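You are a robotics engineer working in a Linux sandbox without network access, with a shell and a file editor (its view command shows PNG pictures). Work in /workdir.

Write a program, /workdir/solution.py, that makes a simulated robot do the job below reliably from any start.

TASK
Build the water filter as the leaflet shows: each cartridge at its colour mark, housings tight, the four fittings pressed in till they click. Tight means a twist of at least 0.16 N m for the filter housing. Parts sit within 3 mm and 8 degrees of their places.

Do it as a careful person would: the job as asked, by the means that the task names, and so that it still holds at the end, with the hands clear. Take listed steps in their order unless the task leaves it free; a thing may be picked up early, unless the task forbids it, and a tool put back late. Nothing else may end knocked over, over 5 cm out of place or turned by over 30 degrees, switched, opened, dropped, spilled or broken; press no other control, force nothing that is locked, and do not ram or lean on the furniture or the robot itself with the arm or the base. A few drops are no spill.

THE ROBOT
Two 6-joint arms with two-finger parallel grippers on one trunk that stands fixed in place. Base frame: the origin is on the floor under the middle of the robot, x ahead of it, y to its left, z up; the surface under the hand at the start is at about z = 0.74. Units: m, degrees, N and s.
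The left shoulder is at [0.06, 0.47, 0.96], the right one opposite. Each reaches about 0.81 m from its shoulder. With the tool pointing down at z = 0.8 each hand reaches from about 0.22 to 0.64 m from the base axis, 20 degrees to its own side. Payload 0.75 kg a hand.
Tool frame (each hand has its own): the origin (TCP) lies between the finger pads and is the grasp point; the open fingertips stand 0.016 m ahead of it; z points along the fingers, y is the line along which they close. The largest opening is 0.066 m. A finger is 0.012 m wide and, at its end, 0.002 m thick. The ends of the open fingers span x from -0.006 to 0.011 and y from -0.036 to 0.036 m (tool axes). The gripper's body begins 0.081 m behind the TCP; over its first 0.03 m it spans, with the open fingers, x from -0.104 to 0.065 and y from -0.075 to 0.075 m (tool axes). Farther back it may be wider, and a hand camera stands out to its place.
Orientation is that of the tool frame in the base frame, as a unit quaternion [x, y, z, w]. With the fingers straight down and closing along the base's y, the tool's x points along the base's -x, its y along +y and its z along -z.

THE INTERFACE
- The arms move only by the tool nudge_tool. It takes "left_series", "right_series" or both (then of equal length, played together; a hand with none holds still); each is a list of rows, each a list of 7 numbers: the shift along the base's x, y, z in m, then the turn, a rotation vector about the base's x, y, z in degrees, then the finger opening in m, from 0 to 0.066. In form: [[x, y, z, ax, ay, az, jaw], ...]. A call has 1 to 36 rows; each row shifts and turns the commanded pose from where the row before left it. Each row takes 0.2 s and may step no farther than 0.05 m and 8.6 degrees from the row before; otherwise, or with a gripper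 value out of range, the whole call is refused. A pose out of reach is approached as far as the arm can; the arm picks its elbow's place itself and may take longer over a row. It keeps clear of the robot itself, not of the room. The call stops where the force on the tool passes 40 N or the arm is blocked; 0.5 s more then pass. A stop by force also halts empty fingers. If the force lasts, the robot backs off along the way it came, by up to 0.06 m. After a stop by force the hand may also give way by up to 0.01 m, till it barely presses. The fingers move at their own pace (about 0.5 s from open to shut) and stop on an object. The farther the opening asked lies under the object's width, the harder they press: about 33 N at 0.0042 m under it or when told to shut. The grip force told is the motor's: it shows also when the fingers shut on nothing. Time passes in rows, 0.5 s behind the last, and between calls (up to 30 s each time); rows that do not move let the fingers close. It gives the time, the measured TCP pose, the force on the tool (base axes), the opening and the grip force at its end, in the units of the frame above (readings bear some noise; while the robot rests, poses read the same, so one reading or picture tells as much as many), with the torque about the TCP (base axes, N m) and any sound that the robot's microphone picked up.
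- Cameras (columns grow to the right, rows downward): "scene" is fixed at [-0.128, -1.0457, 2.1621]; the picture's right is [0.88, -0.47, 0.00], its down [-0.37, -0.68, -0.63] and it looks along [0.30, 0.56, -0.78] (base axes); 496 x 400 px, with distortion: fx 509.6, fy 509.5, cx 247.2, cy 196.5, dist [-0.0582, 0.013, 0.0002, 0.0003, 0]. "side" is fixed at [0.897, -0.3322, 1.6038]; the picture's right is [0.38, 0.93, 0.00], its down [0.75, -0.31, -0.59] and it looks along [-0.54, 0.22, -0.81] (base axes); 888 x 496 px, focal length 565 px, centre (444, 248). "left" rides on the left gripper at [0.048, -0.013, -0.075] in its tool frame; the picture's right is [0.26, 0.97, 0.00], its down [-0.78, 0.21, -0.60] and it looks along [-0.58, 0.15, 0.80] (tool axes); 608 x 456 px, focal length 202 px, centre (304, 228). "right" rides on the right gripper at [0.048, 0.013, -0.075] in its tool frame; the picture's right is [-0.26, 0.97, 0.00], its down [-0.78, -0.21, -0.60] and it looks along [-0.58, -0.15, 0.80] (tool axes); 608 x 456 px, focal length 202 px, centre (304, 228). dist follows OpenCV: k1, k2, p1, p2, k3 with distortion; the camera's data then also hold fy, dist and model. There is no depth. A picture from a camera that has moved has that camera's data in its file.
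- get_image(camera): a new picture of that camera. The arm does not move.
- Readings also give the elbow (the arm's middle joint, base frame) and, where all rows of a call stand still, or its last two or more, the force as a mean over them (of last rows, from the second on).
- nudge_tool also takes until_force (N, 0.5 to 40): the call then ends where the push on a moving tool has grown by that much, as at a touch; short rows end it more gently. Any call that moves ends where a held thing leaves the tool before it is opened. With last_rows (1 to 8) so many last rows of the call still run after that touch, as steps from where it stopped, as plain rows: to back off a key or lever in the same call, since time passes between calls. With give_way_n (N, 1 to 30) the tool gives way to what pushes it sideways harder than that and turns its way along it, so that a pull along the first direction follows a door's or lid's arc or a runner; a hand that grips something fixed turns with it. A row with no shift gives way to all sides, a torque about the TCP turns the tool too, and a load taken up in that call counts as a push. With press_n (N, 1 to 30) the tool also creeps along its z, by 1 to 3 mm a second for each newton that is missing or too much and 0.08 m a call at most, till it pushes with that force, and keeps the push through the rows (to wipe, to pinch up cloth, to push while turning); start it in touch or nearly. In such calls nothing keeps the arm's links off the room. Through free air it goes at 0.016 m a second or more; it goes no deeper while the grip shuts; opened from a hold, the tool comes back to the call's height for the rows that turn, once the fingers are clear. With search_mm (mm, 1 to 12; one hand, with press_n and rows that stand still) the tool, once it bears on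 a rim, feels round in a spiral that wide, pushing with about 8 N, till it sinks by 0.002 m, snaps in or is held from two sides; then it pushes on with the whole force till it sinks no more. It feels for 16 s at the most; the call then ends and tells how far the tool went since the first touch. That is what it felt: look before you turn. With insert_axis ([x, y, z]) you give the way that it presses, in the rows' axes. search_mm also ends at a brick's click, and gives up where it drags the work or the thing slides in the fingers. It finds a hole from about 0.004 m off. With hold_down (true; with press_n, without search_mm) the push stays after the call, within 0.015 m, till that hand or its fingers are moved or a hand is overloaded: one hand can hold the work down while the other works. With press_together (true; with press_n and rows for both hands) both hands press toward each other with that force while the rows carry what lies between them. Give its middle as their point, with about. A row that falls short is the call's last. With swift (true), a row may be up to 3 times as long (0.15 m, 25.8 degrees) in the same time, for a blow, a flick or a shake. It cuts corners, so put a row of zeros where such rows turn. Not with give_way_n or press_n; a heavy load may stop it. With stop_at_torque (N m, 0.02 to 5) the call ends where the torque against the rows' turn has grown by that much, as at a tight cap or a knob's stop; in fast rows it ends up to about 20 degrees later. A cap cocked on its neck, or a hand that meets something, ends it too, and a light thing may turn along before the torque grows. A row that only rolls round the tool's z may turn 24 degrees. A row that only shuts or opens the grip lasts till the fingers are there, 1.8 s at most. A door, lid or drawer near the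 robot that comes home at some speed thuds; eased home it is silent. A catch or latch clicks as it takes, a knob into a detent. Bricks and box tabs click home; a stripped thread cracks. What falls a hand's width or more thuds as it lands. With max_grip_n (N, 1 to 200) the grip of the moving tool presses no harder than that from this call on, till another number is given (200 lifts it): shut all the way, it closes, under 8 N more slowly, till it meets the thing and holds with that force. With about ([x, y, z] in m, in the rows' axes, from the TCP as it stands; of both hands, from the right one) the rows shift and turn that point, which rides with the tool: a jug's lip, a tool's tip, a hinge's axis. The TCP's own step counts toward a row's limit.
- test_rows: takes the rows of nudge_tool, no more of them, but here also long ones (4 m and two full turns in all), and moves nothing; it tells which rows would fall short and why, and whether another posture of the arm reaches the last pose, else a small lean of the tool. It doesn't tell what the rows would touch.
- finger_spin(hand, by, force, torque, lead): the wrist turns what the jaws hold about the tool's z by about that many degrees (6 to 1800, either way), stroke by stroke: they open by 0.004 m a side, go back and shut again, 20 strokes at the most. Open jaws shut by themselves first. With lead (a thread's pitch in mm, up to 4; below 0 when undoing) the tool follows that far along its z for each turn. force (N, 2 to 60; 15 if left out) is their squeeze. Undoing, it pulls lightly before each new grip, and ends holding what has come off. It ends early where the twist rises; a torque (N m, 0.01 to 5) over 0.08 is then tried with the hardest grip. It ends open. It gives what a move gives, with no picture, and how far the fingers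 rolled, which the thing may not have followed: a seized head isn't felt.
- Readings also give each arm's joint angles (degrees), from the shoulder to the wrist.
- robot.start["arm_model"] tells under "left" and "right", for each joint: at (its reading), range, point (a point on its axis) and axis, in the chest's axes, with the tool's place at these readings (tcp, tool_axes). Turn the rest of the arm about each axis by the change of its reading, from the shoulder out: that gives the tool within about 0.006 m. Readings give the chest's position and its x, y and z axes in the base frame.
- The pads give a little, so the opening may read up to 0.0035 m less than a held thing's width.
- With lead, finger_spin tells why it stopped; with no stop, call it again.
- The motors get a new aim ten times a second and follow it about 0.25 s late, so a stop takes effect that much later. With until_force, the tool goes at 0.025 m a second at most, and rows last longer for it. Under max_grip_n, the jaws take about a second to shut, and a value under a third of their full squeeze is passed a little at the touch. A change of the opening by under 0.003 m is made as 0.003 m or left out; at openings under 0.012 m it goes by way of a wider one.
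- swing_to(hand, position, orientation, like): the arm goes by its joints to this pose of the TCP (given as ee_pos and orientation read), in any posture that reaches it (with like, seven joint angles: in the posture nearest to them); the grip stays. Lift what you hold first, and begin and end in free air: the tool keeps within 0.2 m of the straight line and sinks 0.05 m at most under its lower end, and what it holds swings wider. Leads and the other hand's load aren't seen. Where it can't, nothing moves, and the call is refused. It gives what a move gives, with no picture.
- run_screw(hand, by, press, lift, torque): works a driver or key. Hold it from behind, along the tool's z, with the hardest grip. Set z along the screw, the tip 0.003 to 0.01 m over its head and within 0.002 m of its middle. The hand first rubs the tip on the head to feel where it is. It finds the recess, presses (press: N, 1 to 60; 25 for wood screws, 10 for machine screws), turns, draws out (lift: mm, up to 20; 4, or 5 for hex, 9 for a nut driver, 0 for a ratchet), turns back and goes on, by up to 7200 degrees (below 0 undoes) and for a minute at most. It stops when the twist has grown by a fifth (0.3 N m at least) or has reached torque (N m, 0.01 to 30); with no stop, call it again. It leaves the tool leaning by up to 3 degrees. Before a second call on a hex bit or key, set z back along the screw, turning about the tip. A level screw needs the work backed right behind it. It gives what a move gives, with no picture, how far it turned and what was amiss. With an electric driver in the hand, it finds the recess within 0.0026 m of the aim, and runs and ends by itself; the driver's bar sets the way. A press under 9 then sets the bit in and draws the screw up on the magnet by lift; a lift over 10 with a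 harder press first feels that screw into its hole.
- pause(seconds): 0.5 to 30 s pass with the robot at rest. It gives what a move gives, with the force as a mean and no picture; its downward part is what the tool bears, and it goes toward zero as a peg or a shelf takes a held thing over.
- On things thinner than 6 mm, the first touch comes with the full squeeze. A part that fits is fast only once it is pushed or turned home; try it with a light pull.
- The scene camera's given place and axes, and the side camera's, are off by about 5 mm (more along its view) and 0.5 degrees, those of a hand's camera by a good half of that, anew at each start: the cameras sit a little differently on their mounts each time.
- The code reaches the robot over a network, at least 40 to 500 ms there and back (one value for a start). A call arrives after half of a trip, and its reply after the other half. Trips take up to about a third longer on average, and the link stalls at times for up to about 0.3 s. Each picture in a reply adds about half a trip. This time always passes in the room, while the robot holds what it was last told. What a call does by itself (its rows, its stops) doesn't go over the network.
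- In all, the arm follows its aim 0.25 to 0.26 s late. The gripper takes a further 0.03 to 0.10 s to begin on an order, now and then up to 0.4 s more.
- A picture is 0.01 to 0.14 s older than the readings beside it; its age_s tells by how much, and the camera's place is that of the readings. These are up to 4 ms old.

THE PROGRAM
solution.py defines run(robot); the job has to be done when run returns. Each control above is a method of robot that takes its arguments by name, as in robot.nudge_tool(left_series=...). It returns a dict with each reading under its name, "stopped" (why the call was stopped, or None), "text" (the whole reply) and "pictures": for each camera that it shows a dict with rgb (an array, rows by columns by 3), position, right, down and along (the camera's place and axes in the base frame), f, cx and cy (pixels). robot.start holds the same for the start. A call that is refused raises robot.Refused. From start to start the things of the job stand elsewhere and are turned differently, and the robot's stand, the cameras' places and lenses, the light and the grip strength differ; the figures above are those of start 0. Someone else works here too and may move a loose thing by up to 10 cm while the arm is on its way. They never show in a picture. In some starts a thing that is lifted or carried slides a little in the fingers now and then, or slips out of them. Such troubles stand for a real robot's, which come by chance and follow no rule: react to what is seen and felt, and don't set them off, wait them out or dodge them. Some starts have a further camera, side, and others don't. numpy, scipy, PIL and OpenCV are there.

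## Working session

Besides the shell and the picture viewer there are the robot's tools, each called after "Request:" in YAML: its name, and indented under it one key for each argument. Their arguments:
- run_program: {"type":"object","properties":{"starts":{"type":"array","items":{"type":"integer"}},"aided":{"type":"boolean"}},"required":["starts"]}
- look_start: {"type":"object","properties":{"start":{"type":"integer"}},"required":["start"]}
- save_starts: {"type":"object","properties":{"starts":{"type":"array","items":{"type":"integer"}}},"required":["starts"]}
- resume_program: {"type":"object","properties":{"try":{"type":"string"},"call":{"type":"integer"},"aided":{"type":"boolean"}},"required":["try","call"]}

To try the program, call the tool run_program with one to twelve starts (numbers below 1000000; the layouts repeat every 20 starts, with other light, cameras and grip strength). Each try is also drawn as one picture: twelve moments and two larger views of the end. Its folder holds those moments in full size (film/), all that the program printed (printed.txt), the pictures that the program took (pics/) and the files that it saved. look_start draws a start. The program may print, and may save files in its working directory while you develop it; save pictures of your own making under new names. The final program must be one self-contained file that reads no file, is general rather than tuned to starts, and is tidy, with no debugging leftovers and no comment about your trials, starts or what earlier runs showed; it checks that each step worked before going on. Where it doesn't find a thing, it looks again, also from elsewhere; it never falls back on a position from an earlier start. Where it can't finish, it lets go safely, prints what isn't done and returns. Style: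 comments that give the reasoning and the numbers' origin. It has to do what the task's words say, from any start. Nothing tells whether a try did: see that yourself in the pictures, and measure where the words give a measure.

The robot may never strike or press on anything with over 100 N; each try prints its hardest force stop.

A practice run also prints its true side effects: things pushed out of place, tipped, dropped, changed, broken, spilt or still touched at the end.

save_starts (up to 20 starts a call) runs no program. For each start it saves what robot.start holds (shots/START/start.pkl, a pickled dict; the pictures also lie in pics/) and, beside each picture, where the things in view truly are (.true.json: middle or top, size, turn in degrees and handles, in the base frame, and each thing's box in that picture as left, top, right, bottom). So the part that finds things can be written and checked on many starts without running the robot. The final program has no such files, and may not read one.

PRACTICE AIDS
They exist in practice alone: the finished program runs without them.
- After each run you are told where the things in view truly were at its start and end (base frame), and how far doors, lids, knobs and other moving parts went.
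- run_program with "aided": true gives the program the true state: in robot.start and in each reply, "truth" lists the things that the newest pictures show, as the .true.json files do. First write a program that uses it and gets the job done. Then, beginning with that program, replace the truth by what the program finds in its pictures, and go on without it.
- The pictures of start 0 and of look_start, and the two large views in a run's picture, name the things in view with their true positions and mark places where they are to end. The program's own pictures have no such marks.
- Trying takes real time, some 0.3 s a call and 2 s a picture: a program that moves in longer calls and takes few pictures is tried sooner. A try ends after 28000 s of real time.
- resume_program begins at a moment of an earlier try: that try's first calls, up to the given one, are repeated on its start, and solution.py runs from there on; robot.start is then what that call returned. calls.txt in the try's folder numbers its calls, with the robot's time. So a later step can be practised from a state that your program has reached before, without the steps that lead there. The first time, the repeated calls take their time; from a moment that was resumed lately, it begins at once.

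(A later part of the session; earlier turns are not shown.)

```bash
cd /workdir; cat src/i_job.py
```

```text
# ------------------------------------------------------------------- the job
PARK = np.array([0, -30, 115, 0, 80, 0]) * DEG
# The left hand's poses for a look round (the right hand's are mirrored): place, then in degrees the heading
# away from the arm's own, the lean from upright, and the roll. They vary so as to calibrate the arm.
SURVEY = [((20, 150, 230), 0, 5, 0), ((60, 90, 190), 20, 30, 0), ((40, 120, 210), -20, 15, 70), ((110, 60, 190), -25, 45, 0),
          ((210, 230, 220), 0, 25, -50), ((200, 360, 220), 10, 20, 20), ((30, 420, 200), 20, 10, -30), ((-10, 290, 200), 0, 10, 0)]
# Parts with telling colours are sought first, so that they are masked when the others are.
STOCK = [CARTRIDGES[2], *[PLUG] * 3, *[HOUSING] * 3, CARTRIDGES[1], *[SEAL] * 3, CARTRIDGES[0], WHEEL, ELBOW, METER, SPOUT]
STATIONS = np.array(list(product((30, 250), range(-440, 441, 220), [0])))      # where a search looks
# A seal on its seat, and the ways it can hang on the neck instead: tilted by so much, sunk, and off towards its low side.
HANGING = np.array([UPRIGHT] + [yaw @ shift((aside, 0, 18)) @ turn(Y, tilt * DEG) @ shift(-sunk * Z) for yaw in TURNS[::3]
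                                for tilt, sunk, aside in ((10, 4, 0), (20, 2, 1), (33, 1, 1), (36, 1, 8), (34, 3, 16))])
SURE = 0.65                                                            # look-alikes reach a quality of 0.6 at most


def outlook(arm, at, swing, lean, roll):
    """A survey pose, drawn back towards the shoulder till it is in reach."""
    side = SIDES[arm.name]
    at = np.array(at) * [1, side, 1]
    away = unit((at - place(arm.base())) * [1, 1, 0])
    tools = (shift(at - np.arange(0, 300, 20)[:, None] * away) @ turn(Z, np.arctan2(away[1], away[0]) + side * swing * DEG)
             @ turn(Y, np.pi - lean * DEG) @ turn(Z, side * roll * DEG))
    return tools[np.argmax(slack(arm.joints(tools)) > 0)]


def workspace(points, margin=0):
    return (np.abs(points[..., 0] - 160) < 240 + margin) & (np.abs(points[..., 1]) < 560 + margin)


def seated(part, seat):
    return norm(part.middle - carry(seat.pose, part.shape.middle)) < 5 and abs(part.pose[2, 2]) > 0.98


class Job:
    def __init__(self, robot):
        fixed = [name for name in robot.start['pictures'] if name not in SIDES]
        pictures = [robot.start['pictures'][name] for name in fixed]
        for _ in range(3):
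            stand, share = find_board([View(picture, camera_pose(picture)) for picture in pictures])
            if share > 0.4:
                break
            pictures = [robot.get_image(camera=name)['pictures'][name] for name in fixed]
        else:
            raise Trouble('the board is not in sight')
        self.world, self.faults = World(stand), (Trouble, robot.Refused)
        self.arms = [Arm(robot, name, self.world) for name in SIDES]

    def park(self, *arms):
        for arm in arms:
            if np.abs(arm.q - PARK).max() > 3 * DEG:
                travel(arm, arm.tool(PARK))

    def clear(self, arm):
        """One arm works at a time; the other waits in front of its shoulder."""
        self.park(*[other for other in self.arms if other is not arm])

    def move(self, arm, tool):
        self.clear(arm)
        travel(arm, tool)

    # -- finding the parts
    def survey(self):
        """Calibrates both arms and finds the leaflet, the marks and every part."""
        views, world = [], self.world
        for arm in self.arms:
            arm.sight_fingers(arm.look())
            arm.follow(np.linspace(arm.q, PARK, 30)[1:])
        for arm in self.arms:
            for pose in SURVEY:
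                arm.follow(np.linspace(arm.q, arm.joints(outlook(arm, *pose)), 30)[1:])
                views.append(arm.look())
                arm.sight_fingers(views[-1])
            arm.follow(np.linspace(arm.q, PARK, 30)[1:])
        find_leaflet(world, views)
        for kind in STOCK:
            world.parts.append(Part(kind, shift(-999 * Z)))
            self.seek(world.parts[-1], views, zone=workspace)
        for part in world.parts:
            if part.quality < 0.9:
                self.seek(part, views, [part.pose], workspace)
            if part.quality < SURE:
                part.lost, part.misses = True, 2
        for part in world.parts:
            with suppress(Trouble):                                     # it may show once other parts are out of the way
                if part.lost:
                    self.hunt(part)
        closer = islice(self.looks((MANIFOLD[0][0] - 30, 55, 0)), 5)
        while not read_marks(world, views):
            views.append(next(closer, None))
            if not views[-1]:
                raise Trouble('the colour marks are not to be read')
        self.marks = read_marks(world, views)

    def looks(self, target, without=()):
        """Pictures of a point from above, each from another side."""
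        for arm, tool in vantages(self.world, self.arms, np.array(target), without):
            self.move(arm, tool)
            yield arm.look()

    def seek(self, part, views, hints=(), zone=None):
        part.quality, part.pose, part.spread = find(self.world, views, part, hints, zone)
        if part.kind is METER:
            part.oriented = False
            part.pose = part.pose @ read_dial(self.world, views, part)
        if part.kind is SPOUT and part.pose[2, 2] > 0.95:                # a hole fixes its stem better than pictures do
            for holder in SPOUT_HOLDERS:
                pose = standing(self.world, holder, turn(Z, heading(part.pose)))
                if norm(place(pose - part.pose)) < 8:
                    pinned = doubt(pose, pose, (0.3, 0.3, 0.3), (0.7, 0.7, 10))
                    pose = fit(self.world, views, part, pose, pinned, (10, 5, 2.5, 1.2))[1]
                    part.pose = standing(self.world, holder, turn(Z, heading(pose)))

    def confirm(self, part, view):
        """Whether the part is where it is thought to be; if so, its pose is refined."""
        if presence(self.world, view, part) < 0.3:
            return False
        spread = part.spread + doubt(shift(part.middle), part.pose, (1, 1, 0.2), (0.5, 0.5, 2))
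        if part.kind is not SPOUT:                                      # chrome from the side misleads
            _, part.pose, part.spread = fit(self.world, [view], part, part.pose, spread, (5, 2.5, 1.2))
        if part.kind is METER:
            part.pose = part.pose @ read_dial(self.world, [view], part)
        return True

    def gone(self, part, view):
        """Whether a loose part ought to be in plain view and is not: someone may have put it in the hand's way."""
        return (not (part.fitted or part.verified or part.lost) and norm(part.middle - view.eye) < 280
                and view.sees(carry(part.pose, part.shape.skin), self.world, [part]).mean() > 0.6
                and colour_score([Evidence(view, self.world, part)], part.shape, part.pose[None])[0] < -0.2
                and presence(self.world, view, part) < 0.2)

    def hunt(self, part, hints=()):
        """Looks for a part where it was; then, round by round, at one look-alike and over one more stretch of the table."""
        def unvisited(points, margin=0):
            return workspace(points, margin) & (norm((points[..., None, :] - visited)[..., :2]).min(-1) > 50 - margin)

        visited, hints = [np.maximum(part.middle, (-np.inf, -np.inf, 0))], [part.pose, *hints]
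        sides, stations = self.looks(visited[0], [part]), sorted(STATIONS, key=lambda at: -norm(at - visited[0]))
        close, far = list(islice(sides, 4 if part.kind is SPOUT else 2)), []          # thin chrome takes more pictures
        while True:
            self.seek(part, close + far, hints, workspace)
            found = part.quality > max(SURE + 0.16 - 0.015 * len(close + far), SURE - 0.07)
            if not found and (part.misses < 2 or not stations):
                # In shade, or white on white, only an outline shows. That will do where the part is expected.
                self.seek(part, close, hints)
                found = any(presence(self.world, view, part) > 0.3 for view in close)
            twins = [other for other in self.world.parts if other.kind is part.kind and other is not part and not other.lost]
            if found and all(norm(twin.middle - part.middle) > 12 for twin in twins):
                part.lost, part.verified = False, True
                part.oriented |= part.kind is SPOUT
                return
            if not stations:
                part.pose, part.lost = hints[0], True
                raise Trouble(f'the {part.kind.name} is not to be found')
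            close += islice(sides, len(close) < 4)
            self.seek(part, close + far, zone=unvisited)
            visited.append(part.middle)
            for target in (visited[-1], stations.pop()):
                far += islice(self.looks(target, [part]), 1)

    # -- moving them
    def pick(self, arm, part, row):
        """Takes the part, unless the look from just above shows that the plan no longer fits."""
        kind = part.kind
        grasp = kind.grasps[row, taking_costs(self.world, arm, part)[row].argmin()]
        planned, back = part.pose @ grasp, shift(-kind.back[row] * Z)
        arm.jaw, arm.row = kind.jaw[row], row
        self.move(arm, planned @ back)
        view = arm.look()
        if not (self.confirm(part, view) or part.verified):
            return self.hunt(part)
        for other in self.world.parts:
            if other is not part and self.gone(other, view):
                return self.hunt(other)
        tool = part.pose @ grasp
        change = difference(tool, planned)
        if norm(change[:3]) > 6 or norm(change[3:]) > 8 * DEG:
            return
        arm.settle(tool @ back, 2.5)
        arm.line(tool, rest=2)
        arm.settle(tool, 1.4, 1)
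        arm.grip(0)
        arm.send(max_grip_n=200)
        part.verified = False
        # The jaws centre a part between them; a seal also rolls till the pinch is on its diameter.
        miss = place(arm.tool() - tool)
        part.pose = shift(miss * [1, 1, 0] if kind is SEAL else miss @ tool[:3, 1] * tool[:3, 1]) @ part.pose
        arm.hold(part)
        lifted = shift(28 * Z) @ arm.tool()
        if arm.holds(kind.width[row]):
            arm.line(lifted, 0.4, rest=2)
            arm.settle(lifted, 9, 1)                                    # a stem can jam in its hole
        if norm(place(lifted - arm.tool())) > 14:
            let_go(arm, kind.jaw[row], kind.back[row])
            part.lost, part.misses = True, part.misses + 1
            raise Trouble(f'the {kind.name} does not come with the hand')
        inspect(arm)

    def hover(self, arm, spot):
        """Carries the held part above a spot. Gives whether it can be put there the way it now sits in the hand."""
        for _ in range(3):
            costs = placing_costs(self.world, arm, spot)
            if np.isinf(costs.min()):
                break
            miss = difference(arm.part.pose, shift(spot.lift * Z) @ spot.pose)
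            if np.isfinite(costs[0]) and norm(miss[:3]) < 8 and norm(miss[3:]) < 10 * DEG:
                arm.settle(aim(arm, spot, spot.lift), 3)
                return True
            arm.regard(invert(arm.part.kind.symmetry[costs.argmin()]))
            self.move(arm, aim(arm, spot, spot.lift))
            inspect(arm)
        return False

    def put(self, arm, spot, skill):
        part = arm.part
        skill(arm, spot)
        let_go(arm, part.kind.jaw[arm.row], part.kind.back[arm.row])
        part.pose, part.misses = spot.pose if spot.world else resting(self.world, part.shape, spot.pose), 0
        lean = 3 if spot.depth else 0.3                                 # the board pins its height and tilt
        part.spread = doubt(shift(part.middle), part.pose, (1.5, 1.5, lean / 3), (lean, lean, 5))

    def bring(self, part, goal, skill, patience=2):
        """Takes a part to its goal, by stopovers if need be, and puts it in with the skill. Plans anew after each step."""
        spots, enough = [goal], 8
        for _ in range(20):
            upright = part.pose[2, 2] > 0.9 and not any(arm.part for arm in self.arms)
            if part.lost or (upright and not part.verified and not part.oriented):
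                self.hunt(part)
            try:
                enough, arm, row, spots = route(self.world, self.arms, part, goal, spots[:-1], enough + 1)
            except Blocked:
                if not patience or any(arm.part for arm in self.arms):
                    raise
                self.make_room(part, goal, patience - 1)
                continue
            if not arm.part:
                self.pick(arm, part, row)
            elif self.hover(arm, spots[0]):
                spot = spots.pop(0)
                final = spot is goal and (part.oriented or skill is lower)
                self.put(arm, spot, skill if final else lower)
                if final:
                    return arm
        raise Trouble(f'the {part.kind.name} does not get to its place')

    def possible(self, part, goal, without):
        """Whether the part could be brought to its goal if some others were gone."""
        parts, self.world.parts = self.world.parts, [other for other in self.world.parts if other not in without]
        try:
            return bool(route(self.world, self.arms, part, goal, enough=40))
        except Blocked:
            return False
        finally:
            self.world.parts = parts

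    def effort(self, part, goal):
        """The cost of bringing a part in one go; where that cannot be, a high one."""
        here, there = (np.array([grasp_costs(self.world, arm, part, spot).min(1) for arm in self.arms])
                       for spot in (Spot(part.pose), goal))
        return goal.cost + min((here + there).min(), 30 + here.min())

    def make_room(self, part, goal, patience):
        """Puts aside a loose part that keeps this one from its goal."""
        near = sorted((other for other in self.world.parts if other is not part and not other.fitted),
                      key=lambda other: norm(other.middle - [part.middle, place(goal.pose)]).min() - other.shape.radius)[:4]
        for count, other in enumerate(near):
            if self.possible(part, goal, near[:count + 1]):
                home = other.pose
                for spot in sorted(islice(stopovers(self.world, other), 40), key=lambda spot: self.effort(other, spot))[:12]:
                    other.pose = spot.pose
                    helps = self.possible(part, goal, near[:count])
                    other.pose = home
                    if helps:
                        return self.bring(other, spot, lower, patience)
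        raise Blocked(f'no room to bring the {part.kind.name} to its place')

    def recover(self):
        """After trouble: a part that is still held is put down, to be taken anew, and a hand near the work backs off."""
        for arm in self.arms:
            part, arm.rows = arm.part, []
            arm.reset_aim()
            if part and not part.fitted and arm.holds(part.kind.width[arm.row]):
                spot = min(islice(stopovers(self.world, part, [(shift(-place(part.pose)) @ part.pose, 40)]), 120),
                           key=lambda spot: spot.cost + 2 * spot.depth + placing_costs(self.world, arm, spot).min())
                if not self.hover(arm, spot):
                    raise Trouble(f'no place to put down the {part.kind.name}')
                self.put(arm, spot, lower)
            elif part or arm.clearance(arm.tool()[None], arm.width, [], 20)[0] < 12:
                let_go(arm, arm.width + 14, 45)
                if part and not part.fitted:
                    part.lost, part.misses = True, part.misses + 1

    def persist(self, action, *arguments):
        """Tries something up to eight times."""
        for attempt in range(8):
            try:
                if attempt:
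                    self.recover()
                return action(*arguments)
            except self.faults as trouble:
                last = trouble
        raise last

    # -- the steps
    def check(self, arm, part, seat):
        """Makes sure by pictures that the part is on its seat."""
        self.seek(part, [arm.look()], [seat.pose])
        if part.quality < 0.4 or not seated(part, seat):
            part.pose = seat.pose
            self.hunt(part)
            if not seated(part, seat):
                raise Trouble(f'the {part.kind.name} does not sit right')

    def bed(self, seal, goal):
        """Gets a seal over its neck and down to the deck, which it may fail to drop to."""
        seat = Spot(shift((DECK - NECK_TOP) * Z) @ goal.local, world=self.world)
        for _ in range(10):
            if seal.lost:
                self.hunt(seal, seat.pose @ HANGING)
            if seated(seal, seat):
                return seat
            if norm((seal.middle - place(seat.pose))[:2]) < 5 and abs(seal.pose[2, 2]) > np.cos(27 * DEG):
                arm, tools = best_tamp(self.world, self.arms, seal, seat)    # lifted by one side, it would lock on the neck
                self.clear(arm)
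                tamp(arm, tools)
            else:
                self.seek(seal, [self.bring(seal, goal, hook).look()], seat.pose @ HANGING)
                if seal.quality > 0.4 and seated(seal, seat):
                    return seat
            seal.pose, seal.lost = seat.pose, True
        raise Trouble('the seal does not sit right')

    def install(self, part, goal, skill):
        """Brings a part to its place and makes sure that it sits there."""
        if skill is hook:
            goal = self.bed(part, goal)
        elif not part.fitted:
            arm = self.bring(part, goal, skill)
            if skill is press and not part.fitted:
                raise Trouble(f'the {part.kind.name} did not click')
            if skill is lower and part.kind is not HOUSING:
                self.check(arm, part, goal)
        part.pose, part.fitted = goal.pose, True

    def swivel(self, spout, goal):
        """The tube can roll in the pads unseen, so the spout is looked at in its socket, and turned there if need be."""
        for _ in range(3):
            self.seek(spout, list(islice(self.looks(spout.middle, [spout]), 4)), goal.pose @ TURNS[[-1, 0, 1]])
            miss = heading(invert(goal.pose) @ spout.pose) if spout.quality > 0.4 else 0
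            spout.pose = goal.pose @ turn(Z, miss)
            if abs(miss) < 4 * DEG:
                return
            costs = np.array([taking_costs(self.world, arm, spout) + grasp_costs(self.world, arm, spout, goal, 2) for arm in self.arms])
            k, row, twin = np.unravel_index(costs.argmin(), costs.shape)
            arm, grasp = self.arms[k], SPOUT.grasps[row, twin]
            arm.jaw = SPOUT.jaw[row]
            self.move(arm, spout.pose @ grasp @ shift(-SPOUT.back[row] * Z))
            arm.look()
            arm.line(spout.pose @ grasp, rest=2)
            arm.settle(spout.pose @ grasp, 1)
            arm.grip(0)
            arm.line(about(place(goal.pose), Z, -miss) @ arm.tool(), 0.15, free=False)
            self.world.jolt(1)
            let_go(arm, SPOUT.jaw[row], SPOUT.back[row])

    def screw(self, housing, neck):
        """Turns a housing on in brisk strokes, and for the last part in short steps, till it is tight.

        The twist reads up to 0.17 N m from the wrist's friction alone. Over the last 30 degrees it rises to about
        0.4 N m, and then comes a hard stop, where a light grip slips before the manifold is dragged round.
        """
        world, seat = self.world, Spot(shift(neck + 40 * Z), world=self.world)
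        arm, grasp, longest = best_stroke(world, self.arms, seat)
        start = shift(THREAD * max(1 - housing.turned / HOME, 0) * Z) @ seat.pose @ grasp
        arm.jaw, short, strain = OPEN, 7 * DEG, 0.0
        self.move(arm, start @ shift(-50 * Z))
        arm.look()
        arm.line(start, rest=2)
        while strain < 0.35:
            if housing.turned > HOME + 500 * DEG:
                raise Trouble('the housing does not get tight')
            azimuth = min(longest / 2, max(HOME - housing.turned, 25 * DEG))
            sweep(arm, seat, grasp, azimuth, housing.turned, 1, rest=2)
            world.jolt(0.3)
            arm.look()
            arm.grip(0)
            while strain < 0.35 and azimuth > short / 2 - longest / 2:
                left = HOME - 25 * DEG - housing.turned
                brisk = left > short
                azimuth = max(azimuth - max(left, short), -longest / 2)
                housing.turned += sweep(arm, seat, grasp, azimuth, housing.turned, 1 if brisk else 0.3, rest=1 if brisk else 2,
                                        bend=arm.bend(-2 * Z, place(seat.pose)), max_grip_n=200 if brisk else 20)
                if not arm.holds(52):
                    raise Trouble('the fingers missed the housing')
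                strain = 0.0 if brisk else max(strain + arm.twist - 0.24, 0)      # single readings scatter by 0.1
            arm.relax()
            arm.grip(OPEN)
        housing.pose, housing.tight = seat.pose, True
        let_go(arm, OPEN, 50)
        world.jolt(2)
        next(self.looks(carry(world.manifold, np.array([*SOCKETS['meter'], DECK]))))

    def steps(self):
        """The leaflet's steps in their order: kind of part, spot and skill. The middle neck is the hardest to get at."""
        def spot(at, z, lift, depth, yaw=0, tilt=0):
            return Spot(shift((*at[:2], z)) @ turn(Z, yaw * DEG), lift, depth, world=self.world, tilt=tilt)

        necks, marks = ([row[k] for k in (1, 0, 2)] for row in (NECKS, self.marks))
        return ([(SEAL, spot(neck, NECK_TOP, 17, 0, tilt=12), hook) for neck in necks]
                + [(mark, spot(neck, 36, 32, 22), lower) for neck, mark in zip(necks, marks)]
                + [(PLUG, spot(neck, 108, 22, 12), lower) for neck in necks]
                + [(HOUSING, spot(neck, 40 + THREAD, 92, 5.4), lower) for neck in necks]
                + [(ELBOW, spot(SOCKETS['elbow'], 31.6, 26, 16, 180), press), (METER, spot(SOCKETS['meter'], 31.6, 26, 16), press),
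                   (SPOUT, spot(SOCKETS['spout'], 31, 38, 16, -90), press), (WHEEL, spot(SOCKETS['wheel'], 40, 23, 13), press)])

    def do(self, kind, goal, skill):
        loose = [part for part in self.world.parts if part.kind is kind and not part.fitted]
        if loose:
            part = min(loose, key=lambda part: self.effort(part, goal) + 100 * part.lost)
            part.verified, part.oriented = False, part.oriented and kind is not SPOUT      # it may have been brushed since
            self.persist(self.install, part, goal, skill)
            if kind is SPOUT:
                self.persist(self.swivel, part, goal)
            if kind is HOUSING:
                self.persist(self.screw, part, place(goal.local) * [1, 1, 0])

    def retire(self):
        """Leaves the hands empty and clear of the work. A part for which no place is found goes straight down."""
        if any(arm.part for arm in self.arms):
            with suppress(*self.faults):
                self.persist(self.recover)
        for arm in self.arms:
            with suppress(*self.faults):
                if arm.part:
                    arm.line(aim(arm, Spot(resting(self.world, arm.part.shape, arm.part.pose))), may_stop=True, until_force=15)
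                    let_go(arm, arm.width + 14, 45)
                self.persist(self.park, arm)


def run(robot):
    job = None
    try:
        job = Job(robot)
        job.survey()
        steps = job.steps()
        for step in steps + steps[-len(FITTINGS):]:                     # again for a fitting that has been knocked loose
            job.do(*step)
    except (Trouble, robot.Refused) as trouble:
        print(f'Stopped: {trouble}.')
    undone = list(STOCK)
    if job:
        job.retire()
        for part in job.world.parts:
            if part.fitted and part.tight:
                undone.remove(part.kind)
    print('Not done: ' + ', '.join(kind.name for kind in undone) if undone else 'The filter is built.')
```

```bash
cd /workdir; cat src/a_base.py src/e_arm.py
```

```text
from contextlib import suppress
from functools import cached_property
from itertools import chain, islice, product

import cv2
import numpy as np
from scipy.linalg import block_diag
from scipy.ndimage import gaussian_filter1d
from scipy.sparse.csgraph import dijkstra
from scipy.spatial import ConvexHull
from scipy.spatial.transform import Rotation


class Trouble(Exception):
    """A step did not work."""


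# ------------------------------------------------------------------ geometry
# Lengths are in mm, angles in radians, poses are 4 x 4 matrices (or stacks of them).
DEG = np.pi / 180
X, Y, Z = np.eye(3)


def dot(a, b):
    return np.einsum('...i,...i', a, b)


def norm(v):
    return np.sqrt(dot(v, v))


def unit(v):
    return v / np.maximum(norm(v), 1e-12)[..., None]


def wrap(angle):
    return (angle + np.pi) % (2 * np.pi) - np.pi


def shift(p):
    p = np.asarray(p, float)
    pose = np.tile(np.eye(4), p.shape[:-1] + (1, 1))
    pose[..., :3, 3] = p
    return pose


def turn(axis, angle=1.0):
    """Rotation by the vector axis * angle."""
    v = np.asarray(angle, float)[..., None] * np.asarray(axis, float)
    pose = shift(np.zeros_like(v))
    pose[..., :3, :3] = Rotation.from_rotvec(v.reshape(-1, 3)).as_matrix().reshape(v.shape + (3,))
    return pose


def invert(pose):
    out = pose.copy()
    out[..., :3, :3] = np.swapaxes(pose[..., :3, :3], -1, -2)
    out[..., :3, 3] = -np.einsum('...ji,...j->...i', pose[..., :3, :3], pose[..., :3, 3])
    return out


def place(pose):
    return pose[..., :3, 3]


def heading(pose):
    return np.arctan2(pose[1, 0], pose[0, 0])


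def spin(pose, vectors):
    return vectors @ np.swapaxes(pose[..., :3, :3], -1, -2)


def carry(pose, points):
    return spin(pose, points) + (place(pose)[..., None, :] if np.ndim(points) > 1 else place(pose))


def difference(to, start):
    """Shift and rotation vector, in the outer axes, that take one pose to another."""
    rotation = to[..., :3, :3] @ np.swapaxes(start[..., :3, :3], -1, -2)
    return np.concatenate([place(to) - place(start), Rotation.from_matrix(rotation).as_rotvec()], -1)


def moved(pose, step):
    """The inverse of difference."""
    step = np.asarray(step, float)
    return shift(place(pose) + step[..., :3]) @ turn(step[..., 3:]) @ shift(-place(pose)) @ pose


def about(point, axis, angle):
    return shift(point) @ turn(axis, angle) @ shift(-np.asarray(point, float))


def between(a, b, count):
    """Poses along the straight way from a (left out) to b."""
    return moved(a, np.linspace(0, 1, count + 1)[1:, None] * difference(b, a))


def axes(x, y, z, origin=(0, 0, 0)):
    pose = shift(origin)
    u, _, v = np.linalg.svd(np.array([x, y, z], float).T)
    pose[:3, :3] = u @ v
    return pose


# ---------------------------------------------------------------- kinematics
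# From robot.start["arm_model"]: waist, shoulder, elbow, then a roll-pitch-roll wrist.
UPPER_ARM, FOREARM, HAND = np.array([59.6, 0, 300]), 300.0, 199.75
# Joint ranges that are used: short of the stops, of a straight elbow (11 degrees) and of a straight wrist.
LOW = np.array([-150, -95, 24, -160, 10, -168]) * DEG
HIGH = np.array([150, 66, 165, 160, 120, 168]) * DEG
# About how far the hand moves per radian of each joint.
LEVERS = np.array([600, 600, 450, 170, 220, 100])


def links(q):
    """Elbow, wrist and tool poses in the shoulder's frame."""
    q = np.moveaxis(np.asarray(q, float), -1, 0)
    elbow = turn(Z, q[0]) @ turn(Y, q[1]) @ shift(UPPER_ARM) @ turn(Y, q[2])
    wrist = elbow @ shift(FOREARM * Z) @ turn(Z, q[3]) @ turn(Y, q[4])
    return elbow, wrist, wrist @ turn(Z, q[5]) @ shift(HAND * Z)


def forward(q):
    return links(q)[2]


def inverse(tool):
    """Joints for a tool pose in the shoulder's frame (elbow up, wrist pitch positive); NaN out of reach."""
    wrist = place(tool) - HAND * tool[..., :3, 2]
    reach, upper, crank = norm(wrist), norm(UPPER_ARM), np.arctan2(UPPER_ARM[0], UPPER_ARM[2])
    far = reach > upper + FOREARM
    q0 = np.arctan2(wrist[..., 1], wrist[..., 0])
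    q1 = (np.arctan2(norm(wrist[..., :2]), wrist[..., 2]) - crank
          - np.arccos(np.clip((upper ** 2 + reach ** 2 - FOREARM ** 2) / (2 * upper * reach), -1, 1)))
    q2 = np.arccos(np.clip((reach ** 2 - upper ** 2 - FOREARM ** 2) / (2 * upper * FOREARM), -1, 1)) + crank
    m = turn(Y, -q1 - q2) @ turn(Z, -q0) @ tool
    q = np.stack([q0, q1, q2, np.arctan2(m[..., 1, 2], m[..., 0, 2]), np.arccos(np.clip(m[..., 2, 2], -1, 1)),
                  np.arctan2(m[..., 2, 1], -m[..., 2, 0])], -1)
    return np.where(far[..., None], np.nan, q)


def jacobian(q):
    """The tool's shift and turn (rows) per radian of each joint (columns)."""
    return difference(forward(q + 1e-6 * np.eye(6)), forward(q)).T / 1e-6


def slack(q):
    """How far the joints are inside their ranges; below zero outside."""
    return np.nan_to_num(np.minimum(q - LOW, HIGH - q).min(-1), nan=-1.0)
# ------------------------------------------------------------------ the arms
SIDES = {'left': 1, 'right': -1}
# The hand cameras in their tool frames, as the readings have them.
MOUNTS = {'left': axes((0.2569, 0.9664, -0.0005), (-0.7753, 0.2058, -0.597), (-0.5769, 0.1538, 0.8022), (48.5, -13.0, -74.0)),
          'right': axes((-0.256, 0.9667, -0.0005), (-0.7754, -0.2055, -0.5971), (-0.5773, -0.1525, 0.8022), (48.1, 12.8, -74.6))}
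# What may be wrong in the readings, as standard deviations: six joint zeros, the camera's place and turn on
# its mount, the shoulder's place (with the first guess of the board's) and its tilt.
ERRORS = np.r_[np.array([2, 1, 1, 3, 2.5, 3]) * DEG, [4] * 3, [0.3 * DEG] * 3, 12, 12, 5, [0.6 * DEG] * 2]
# What that model leaves unexplained in one picture's camera pose.
JITTER = np.diag(np.r_[[0.35] * 3, [0.07 * DEG] * 3] ** 2)
# From readings at rest: each joint hangs behind its aim by so much per mm of gravity's lever, and friction holds
# it back by its play whichever way it moves. On top of that every move ends with a random scatter.
DROOP = np.array([0, 2.26, 2.0, 2.35, 1.8, -1.1]) * DEG / 1000
PLAY = np.array([0.27, 0.7, 0.44, 0.12, 0.1, 0.28]) * DEG
SCATTER = np.diag(np.r_[[0.6] * 3, [0.14 * DEG] * 3] ** 2)
# Torque per lag of each joint, from the force readings when pressing on the board (N m per degree).
STIFFNESS = np.array([1.1, 4.2, 3.8, 0.8, 1.65, 0.5]) / DEG
# Edges of a finger's outline in the tool frame, y counted from its inner face: two ends and the outward direction.
FINGER_EDGES = np.array([[(7.4, 0.06, 16.31), (1.0, -0.12, 15.91), (0, -0.3, 1)],
                         [(-2.6, 0.29, 12.75), (-15.48, 3.82, -23.72), (-1, -1, 0)],
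                         [(9.06, 3.79, 12.51), (14.97, 16.24, -16.5), (1, 0.3, 0.3)]])


class Arm:
    """One arm: its calibration against the board, and motion that allows for the joints' friction."""

    def __init__(self, robot, name, world):
        self.robot, self.name, self.world, self.stand = robot, name, world, world.stand
        point = np.array(robot.start['arm_model'][name]['point'][1])
        self.shoulder = shift(np.round(1000 * (point + robot.start['chest position'])))
        self.errors, self.spread = np.zeros(len(ERRORS)), np.diag(ERRORS ** 2)
        self.sights, self.finger_sights, self.gain = [], [], np.ones(3)
        self.jaw, self.rows = OPEN, []
        self.part = self.row = self.taken = self.held = None
        self.take(robot.start)
        self.lead = np.r_[np.zeros(6), PLAY]                            # learnt offsets and plays
        self.lead_spread = np.diag(np.r_[[0.03 * DEG] * 6, 0.2 * PLAY] ** 2)
        self.reset_aim()

    # -- where things truly are
    def base(self, errors=None):
        errors = self.errors if errors is None else errors
        return self.stand @ self.shoulder @ shift(errors[12:15]) @ turn(np.r_[errors[15:17], 0])

    def tool(self, q=None):
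        return self.base() @ forward((self.q if q is None else q) + self.errors[:6])

    def mount(self, errors=None):
        return moved(MOUNTS[self.name], (self.errors if errors is None else errors)[6:12])

    def camera(self, q, errors):
        return self.base(errors) @ forward(q + errors[:6]) @ self.mount(errors)

    def joints(self, tool):
        return wrap(inverse(invert(self.base()) @ tool) - self.errors[:6])

    def clearance(self, tools, jaw, without, limit):
        """The room round hand and forearm. A fingertip may come nearer to the ground than to other things."""
        centres, radii = hand_balls(tools, jaw, SIDES[self.name])
        elbow, wrist, _ = links(np.nan_to_num(inverse(invert(self.base()) @ tools)))
        forearm = place(wrist)[:, None] + np.array([0.2, 0.4, 0.6])[:, None] * place(elbow - wrist)[:, None]
        centres, radii = np.concatenate([centres, carry(self.base(), forearm)], 1), np.r_[radii, 45, 45, 45]
        low = (self.world.ground(centres[:, radii < 3]) - radii[radii < 3]).min(1)
        return np.minimum(self.world.distance(centres, radii, without, limit, ground=3).min(1), np.where(low > 0.7, limit, low))

    def camera_slope(self, q):
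        pose = self.camera(q, self.errors)
        nudges = np.diag(ERRORS * 1e-3)
        return pose, np.array([difference(self.camera(q, self.errors + d), pose) / d.sum() for d in nudges]).T

    def look(self):
        """A picture whose camera is placed by the fixed edges in it; it also refines the calibration."""
        picture = self.robot.get_image(camera=self.name)['pictures'][self.name]
        q = inverse(invert(self.shoulder) @ camera_pose(picture) @ invert(MOUNTS[self.name]))
        pose, slope = self.camera_slope(q)
        view = View(picture, pose)
        centres, radii = hand_balls(pose @ invert(self.mount()), self.width)
        view.fingers = centres[:2 * len(FINGER)], radii[:2 * len(FINGER)]
        spread = slope @ self.spread @ slope.T + JITTER
        world, slip = self.world, self.world.slip
        doubt = view.focal[0] * np.sqrt(np.trace(spread[3:, 3:])
                                        + (np.trace(spread[:3, :3]) + np.trace(world.slip_spread)) / 200 ** 2)    # pixels
        stages = [(40, (5, 3, 2), 6000), (12, (3, 2, 1.5), 500), (5, (1.5, 1), 0)]
        information, view.share = register(view, world, spread, stages[0 if doubt > 6 else 1 if doubt > 2 else 2:])
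        if view.share > 0.3:
            firm = np.linalg.inv(world.slip_spread)
            own = np.linalg.inv(information + block_diag(1e-9 * np.eye(6), firm))[:6, :6]
            world.slip_spread = np.linalg.inv(information + block_diag(np.linalg.inv(spread), firm))[6:, 6:]
            self.sights.append((q, view.pose, np.linalg.inv(own + JITTER), slope))
            self.calibrate()
        else:
            view.move(pose)
            world.slide(slip)
        self.take(self.reply)
        self.gain = balance(view, world, self.gain)
        return view

    def sight_fingers(self, view):
        """Finds the camera's place on its mount from the outline of the empty fingers."""
        share = np.linspace(0, 1, 9)[:, None]
        points, along, outward = (np.vstack(column) for column in zip(*[
            ((a + (b - a) * share + self.width / 2 * Y) * flip, (b - a + 0 * share) * flip, (out + 0 * share) * flip)
            for a, b, out in FINGER_EDGES for flip in ((1, 1, 1), (1, -1, 1))]))
        kept, view.pose = view.pose, self.mount()
        spread = self.spread[6:12, 6:12] + JITTER
        for span, widths, tries in ((30, (4, 2), 3000), (6, (2, 1), 0), (4, (1,), 0)):
            pixels, normal, gain = view.across(points, along, outward)
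            steps, colours = profiles(view.image, pixels, normal, span)
            grey = np.sqrt(colours.mean(2))
            dark = np.roll(grey, 5, axis=1) < 0.55
            found, weight = peaks(steps, dark * 2 * gaussian_filter1d(grey, 1.5, axis=1, order=1) / 0.03)
            jacobian = -np.c_[gain, np.cross(points - view.eye, gain)]
            _, x, information, matched = align(found, weight, jacobian, difference(self.mount(), view.pose),
                                               spread, widths, tries)
            view.pose = moved(view.pose, x)
        if matched.mean() > 0.5:
            self.finger_sights.append((difference(view.pose, MOUNTS[self.name]), information / 2))
            self.calibrate()
        view.pose = kept

    def calibrate(self):
        """Fits the errors to all sights; one that disagrees with the rest loses its weight."""
        self.sights = self.sights[:12] + self.sights[12:][-40:]
        q, poses, weights, slopes = (np.array(column) for column in zip(*self.sights))
        for step in range(4):
            information, pull = np.diag(ERRORS ** -2.0), -self.errors / ERRORS ** 2
            for mount, weight in self.finger_sights:
                information[6:12, 6:12] += weight
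                pull[6:12] += weight @ (mount - self.errors[6:12])
            miss = difference(poses, self.camera(q, self.errors))
            trust = 1 / (1 + min(step, 1) * np.einsum('ni,nij,nj->n', miss, weights, miss) / 25)
            weighted = np.swapaxes(slopes, 1, 2) @ weights * trust[:, None, None]
            self.spread = np.linalg.inv(information + (weighted @ slopes).sum(0))
            self.errors = self.errors + self.spread @ (pull + np.einsum('nij,nj->i', weighted, miss))

    # -- motion
    def take(self, reply):
        """Keeps this arm's readings."""
        pose = shift(1000 * np.array(reply[self.name + '_ee_pos']))
        pose[:3, :3] = Rotation.from_quat(reply[self.name + '_orientation']).as_matrix()
        self.q = inverse(invert(self.shoulder) @ pose)
        self.width = 1000 * reply[self.name + '_grip_width']
        self.twist = reply[self.name + '_wrist_torque'][2]
        self.reply = reply
        if self.part:
            self.part.pose = self.tool() @ self.held

    @staticmethod
    def lead_terms(q, way):
        """The droop, and what the plays are multiplied by. The shoulder's friction grows with its load."""
        elbow, wrist, tool = (pose[..., :3, :] for pose in links(q))
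        hand = place(tool) - place(wrist)
        levers = np.stack([np.cross(axis, lever)[..., 2] for axis, lever in (
            (Z, hand), (elbow[..., 1], place(wrist)), (elbow[..., 1], place(wrist) - place(elbow)),
            (elbow[..., 2], hand), (wrist[..., 1], hand), (tool[..., 2], 100 * tool[..., 0]))], -1)
        return DROOP * levers, way * np.where(np.arange(6) == 1, 0.15 + np.abs(levers) / 590, 1)

    def aim_for(self, q, way):
        droop, friction = self.lead_terms(q, way)
        return q + droop + self.lead[:6] + friction * self.lead[6:]

    def reset_aim(self):
        """Rows only add to the robot's commanded pose; this makes it known without moving the arm."""
        self.aim = forward(self.aim_for(self.q, 0))
        pose = self.shoulder @ self.aim
        self.take(self.robot.swing_to(hand=self.name, position=(place(pose) / 1000).tolist(),
                                      orientation=Rotation.from_matrix(pose[:3, :3]).as_quat().tolist(),
                                      like=self.reply[self.name + '_joint angles']))

    def queue(self, aims):
        """Adds rows that command these joint aims to those that wait to be sent."""
        units = np.repeat([1000, DEG], 3)
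        for pose in forward(np.array(aims)):
            step = difference(pose, self.aim)
            for goal in between(self.aim, pose, int(max(norm(step[:3]) / 49, norm(step[3:]) / (8.5 * DEG))) + 1):
                row = (difference(goal, self.aim) / units).round(4)     # as the robot will round it
                self.rows.append([*row.tolist(), round(self.jaw / 1000, 4)])
                self.aim = moved(self.aim, row * units)

    def send(self, may_stop=False, **options):
        """Runs the rows that wait. Gives whether they were stopped, which is trouble unless it is looked for."""
        rows, self.rows = self.rows, []
        for k in range(0, len(rows), 36):
            self.take(self.robot.nudge_tool(**{self.name + '_series': rows[k:k + 36]}, **options))
            if 'snap' in str(self.reply.get('heard')) and self.part and self.part.kind in FITTINGS:
                self.part.fitted = True
            if 'pop' in str(self.reply.get('heard')):
                self.world.loosen(place(self.tool()))
            stopped = self.reply['stopped'] or next((key for key in self.reply if 'out of reach' in key), None)
            if stopped:
                self.reset_aim()
                if not may_stop:
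                    raise Trouble(f'the {self.name} arm stopped: {stopped}')
                return True
        return False

    def follow(self, path, pace=1.0, rest=3, free=True, bend=0, **options):
        """Runs through joint positions at so much of the top speed. Each aim leads its joint by the friction."""
        path = np.vstack([self.q, path])
        if np.isnan(path).any():
            raise Trouble(f'out of the {self.name} arm\'s reach')
        poses = forward(path)
        steps = difference(poses[1:], poses[:-1])
        cost = np.max([norm(steps[:, :3]) / 42, norm(steps[:, 3:]) / (7.5 * DEG),
                       np.abs(np.diff(path, axis=0)).max(1) / (10 * DEG)], axis=0) / pace + 1e-6
        clock = np.r_[0, np.cumsum(cost)]
        # The waist overshoots after a sudden stop, so the speed falls off over the last rows.
        for count in range(1, 999):
            speed = np.minimum(np.minimum((np.arange(count) + 1) / 2, 1), 0.07 * 2.0 ** np.minimum(np.arange(count)[::-1], 9) / pace)
            if speed.sum() >= clock[-1]:
                break
        marks = np.r_[0, np.cumsum(speed)] / speed.sum() * clock[-1]
        path = np.stack([np.interp(marks, clock, joint) for joint in path.T], -1)
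        ways, reach, turned = [np.zeros(6)], path[0], path[0]
        for q in path[1:]:
            going = np.abs(q - reach) > 0.03 * DEG
            ways.append(np.where(going, np.sign(q - reach), ways[-1]))
            turned = np.where(ways[-1] == ways[-2], turned, reach)
            reach = np.where(going, q, reach)
        ways[0] = ways[1]                                              # the first row only takes up the play
        aims = self.aim_for(path, np.array(ways)) + bend
        self.queue([*aims] + [aims[-1]] * rest)
        stopped = self.send(**options)
        if free and rest >= 2:
            self.learn_lead(ways[-1], np.abs(reach - turned) > 0.8 * DEG)
        return stopped

    def learn_lead(self, way, went):
        """A Kalman step for the joints that have moved clearly one way."""
        scatter = np.linalg.inv(jacobian(self.q))[went]
        terms = np.c_[np.eye(6), np.diag(self.lead_terms(self.q, way)[1])][went]
        surprise = wrap(inverse(self.aim) - self.aim_for(self.q, way))[went]
        self.lead_spread[:6, :6] += (0.008 * DEG) ** 2 * np.eye(6)
        doubt = np.linalg.inv(terms @ self.lead_spread @ terms.T + scatter @ SCATTER @ scatter.T
                              + (0.04 * DEG) ** 2 * np.eye(went.sum()))
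        if surprise @ doubt @ surprise < 40:                            # else the hand has touched something
            gain = self.lead_spread @ terms.T @ doubt
            self.lead = self.lead + gain @ surprise
            self.lead_spread = self.lead_spread - gain @ terms @ self.lead_spread

    def line(self, tool, pace=0.3, **options):
        """Moves the tool straight to a pose."""
        step = difference(tool, self.tool())
        count = int(max(norm(step[:3]) / 5, norm(step[3:]) / (3 * DEG))) + 1
        return self.follow(self.joints(between(self.tool(), tool, count)), pace, **options)

    def settle(self, tool, within, weights=(1, 1, 0.4)):
        """Moves again while the scatter leaves a miss; its upright part matters less."""
        for _ in range(3):
            if norm((place(tool) - place(self.tool())) * weights) > within:
                self.line(tool, rest=2)

    def relax(self):
        """The next move first takes away what the aims push with."""
        self.queue([self.aim_for(self.q, 0)] * 2)

    def bend(self, force, point, twist=(0, 0, 0)):
        """How far the aims must lead the joints for the hand to push with this force (N) at this point."""
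        moment = np.cross(point - place(self.tool()), force) / 1000 + twist
        wrench = spin(invert(self.base()), np.array([force / 1000, moment])).ravel()
        return wrench @ jacobian(self.q) / STIFFNESS

    def grip(self, jaw):
        """The next move first brings the fingers to this opening; they may begin 0.4 s late."""
        self.jaw = float(np.clip(jaw, 0, OPEN))
        self.queue([inverse(self.aim)] * 3)

    def holds(self, width):
        """Whether the fingers have shut on something of this width; the pads give by up to 3.5 mm."""
        return max(width - 5, 1.5) < self.width < width + 2.5

    def hold(self, part):
        """From now on the part goes with the hand: as it was taken, till a picture tells better."""
        self.part = part
        self.taken = self.held = invert(self.tool()) @ part.pose

    def slid(self, pose):
        """The held part turns out to be here. The spout's round tube may then have rolled in the pads, too."""
        self.part.pose = pose
        self.part.oriented &= self.part.kind is not SPOUT
        self.hold(self.part)

    def regard(self, turned):
        """Counts the held part as so turned in its own frame."""
        self.taken, self.held = self.taken @ turned, self.held @ turned
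        self.take(self.reply)
```

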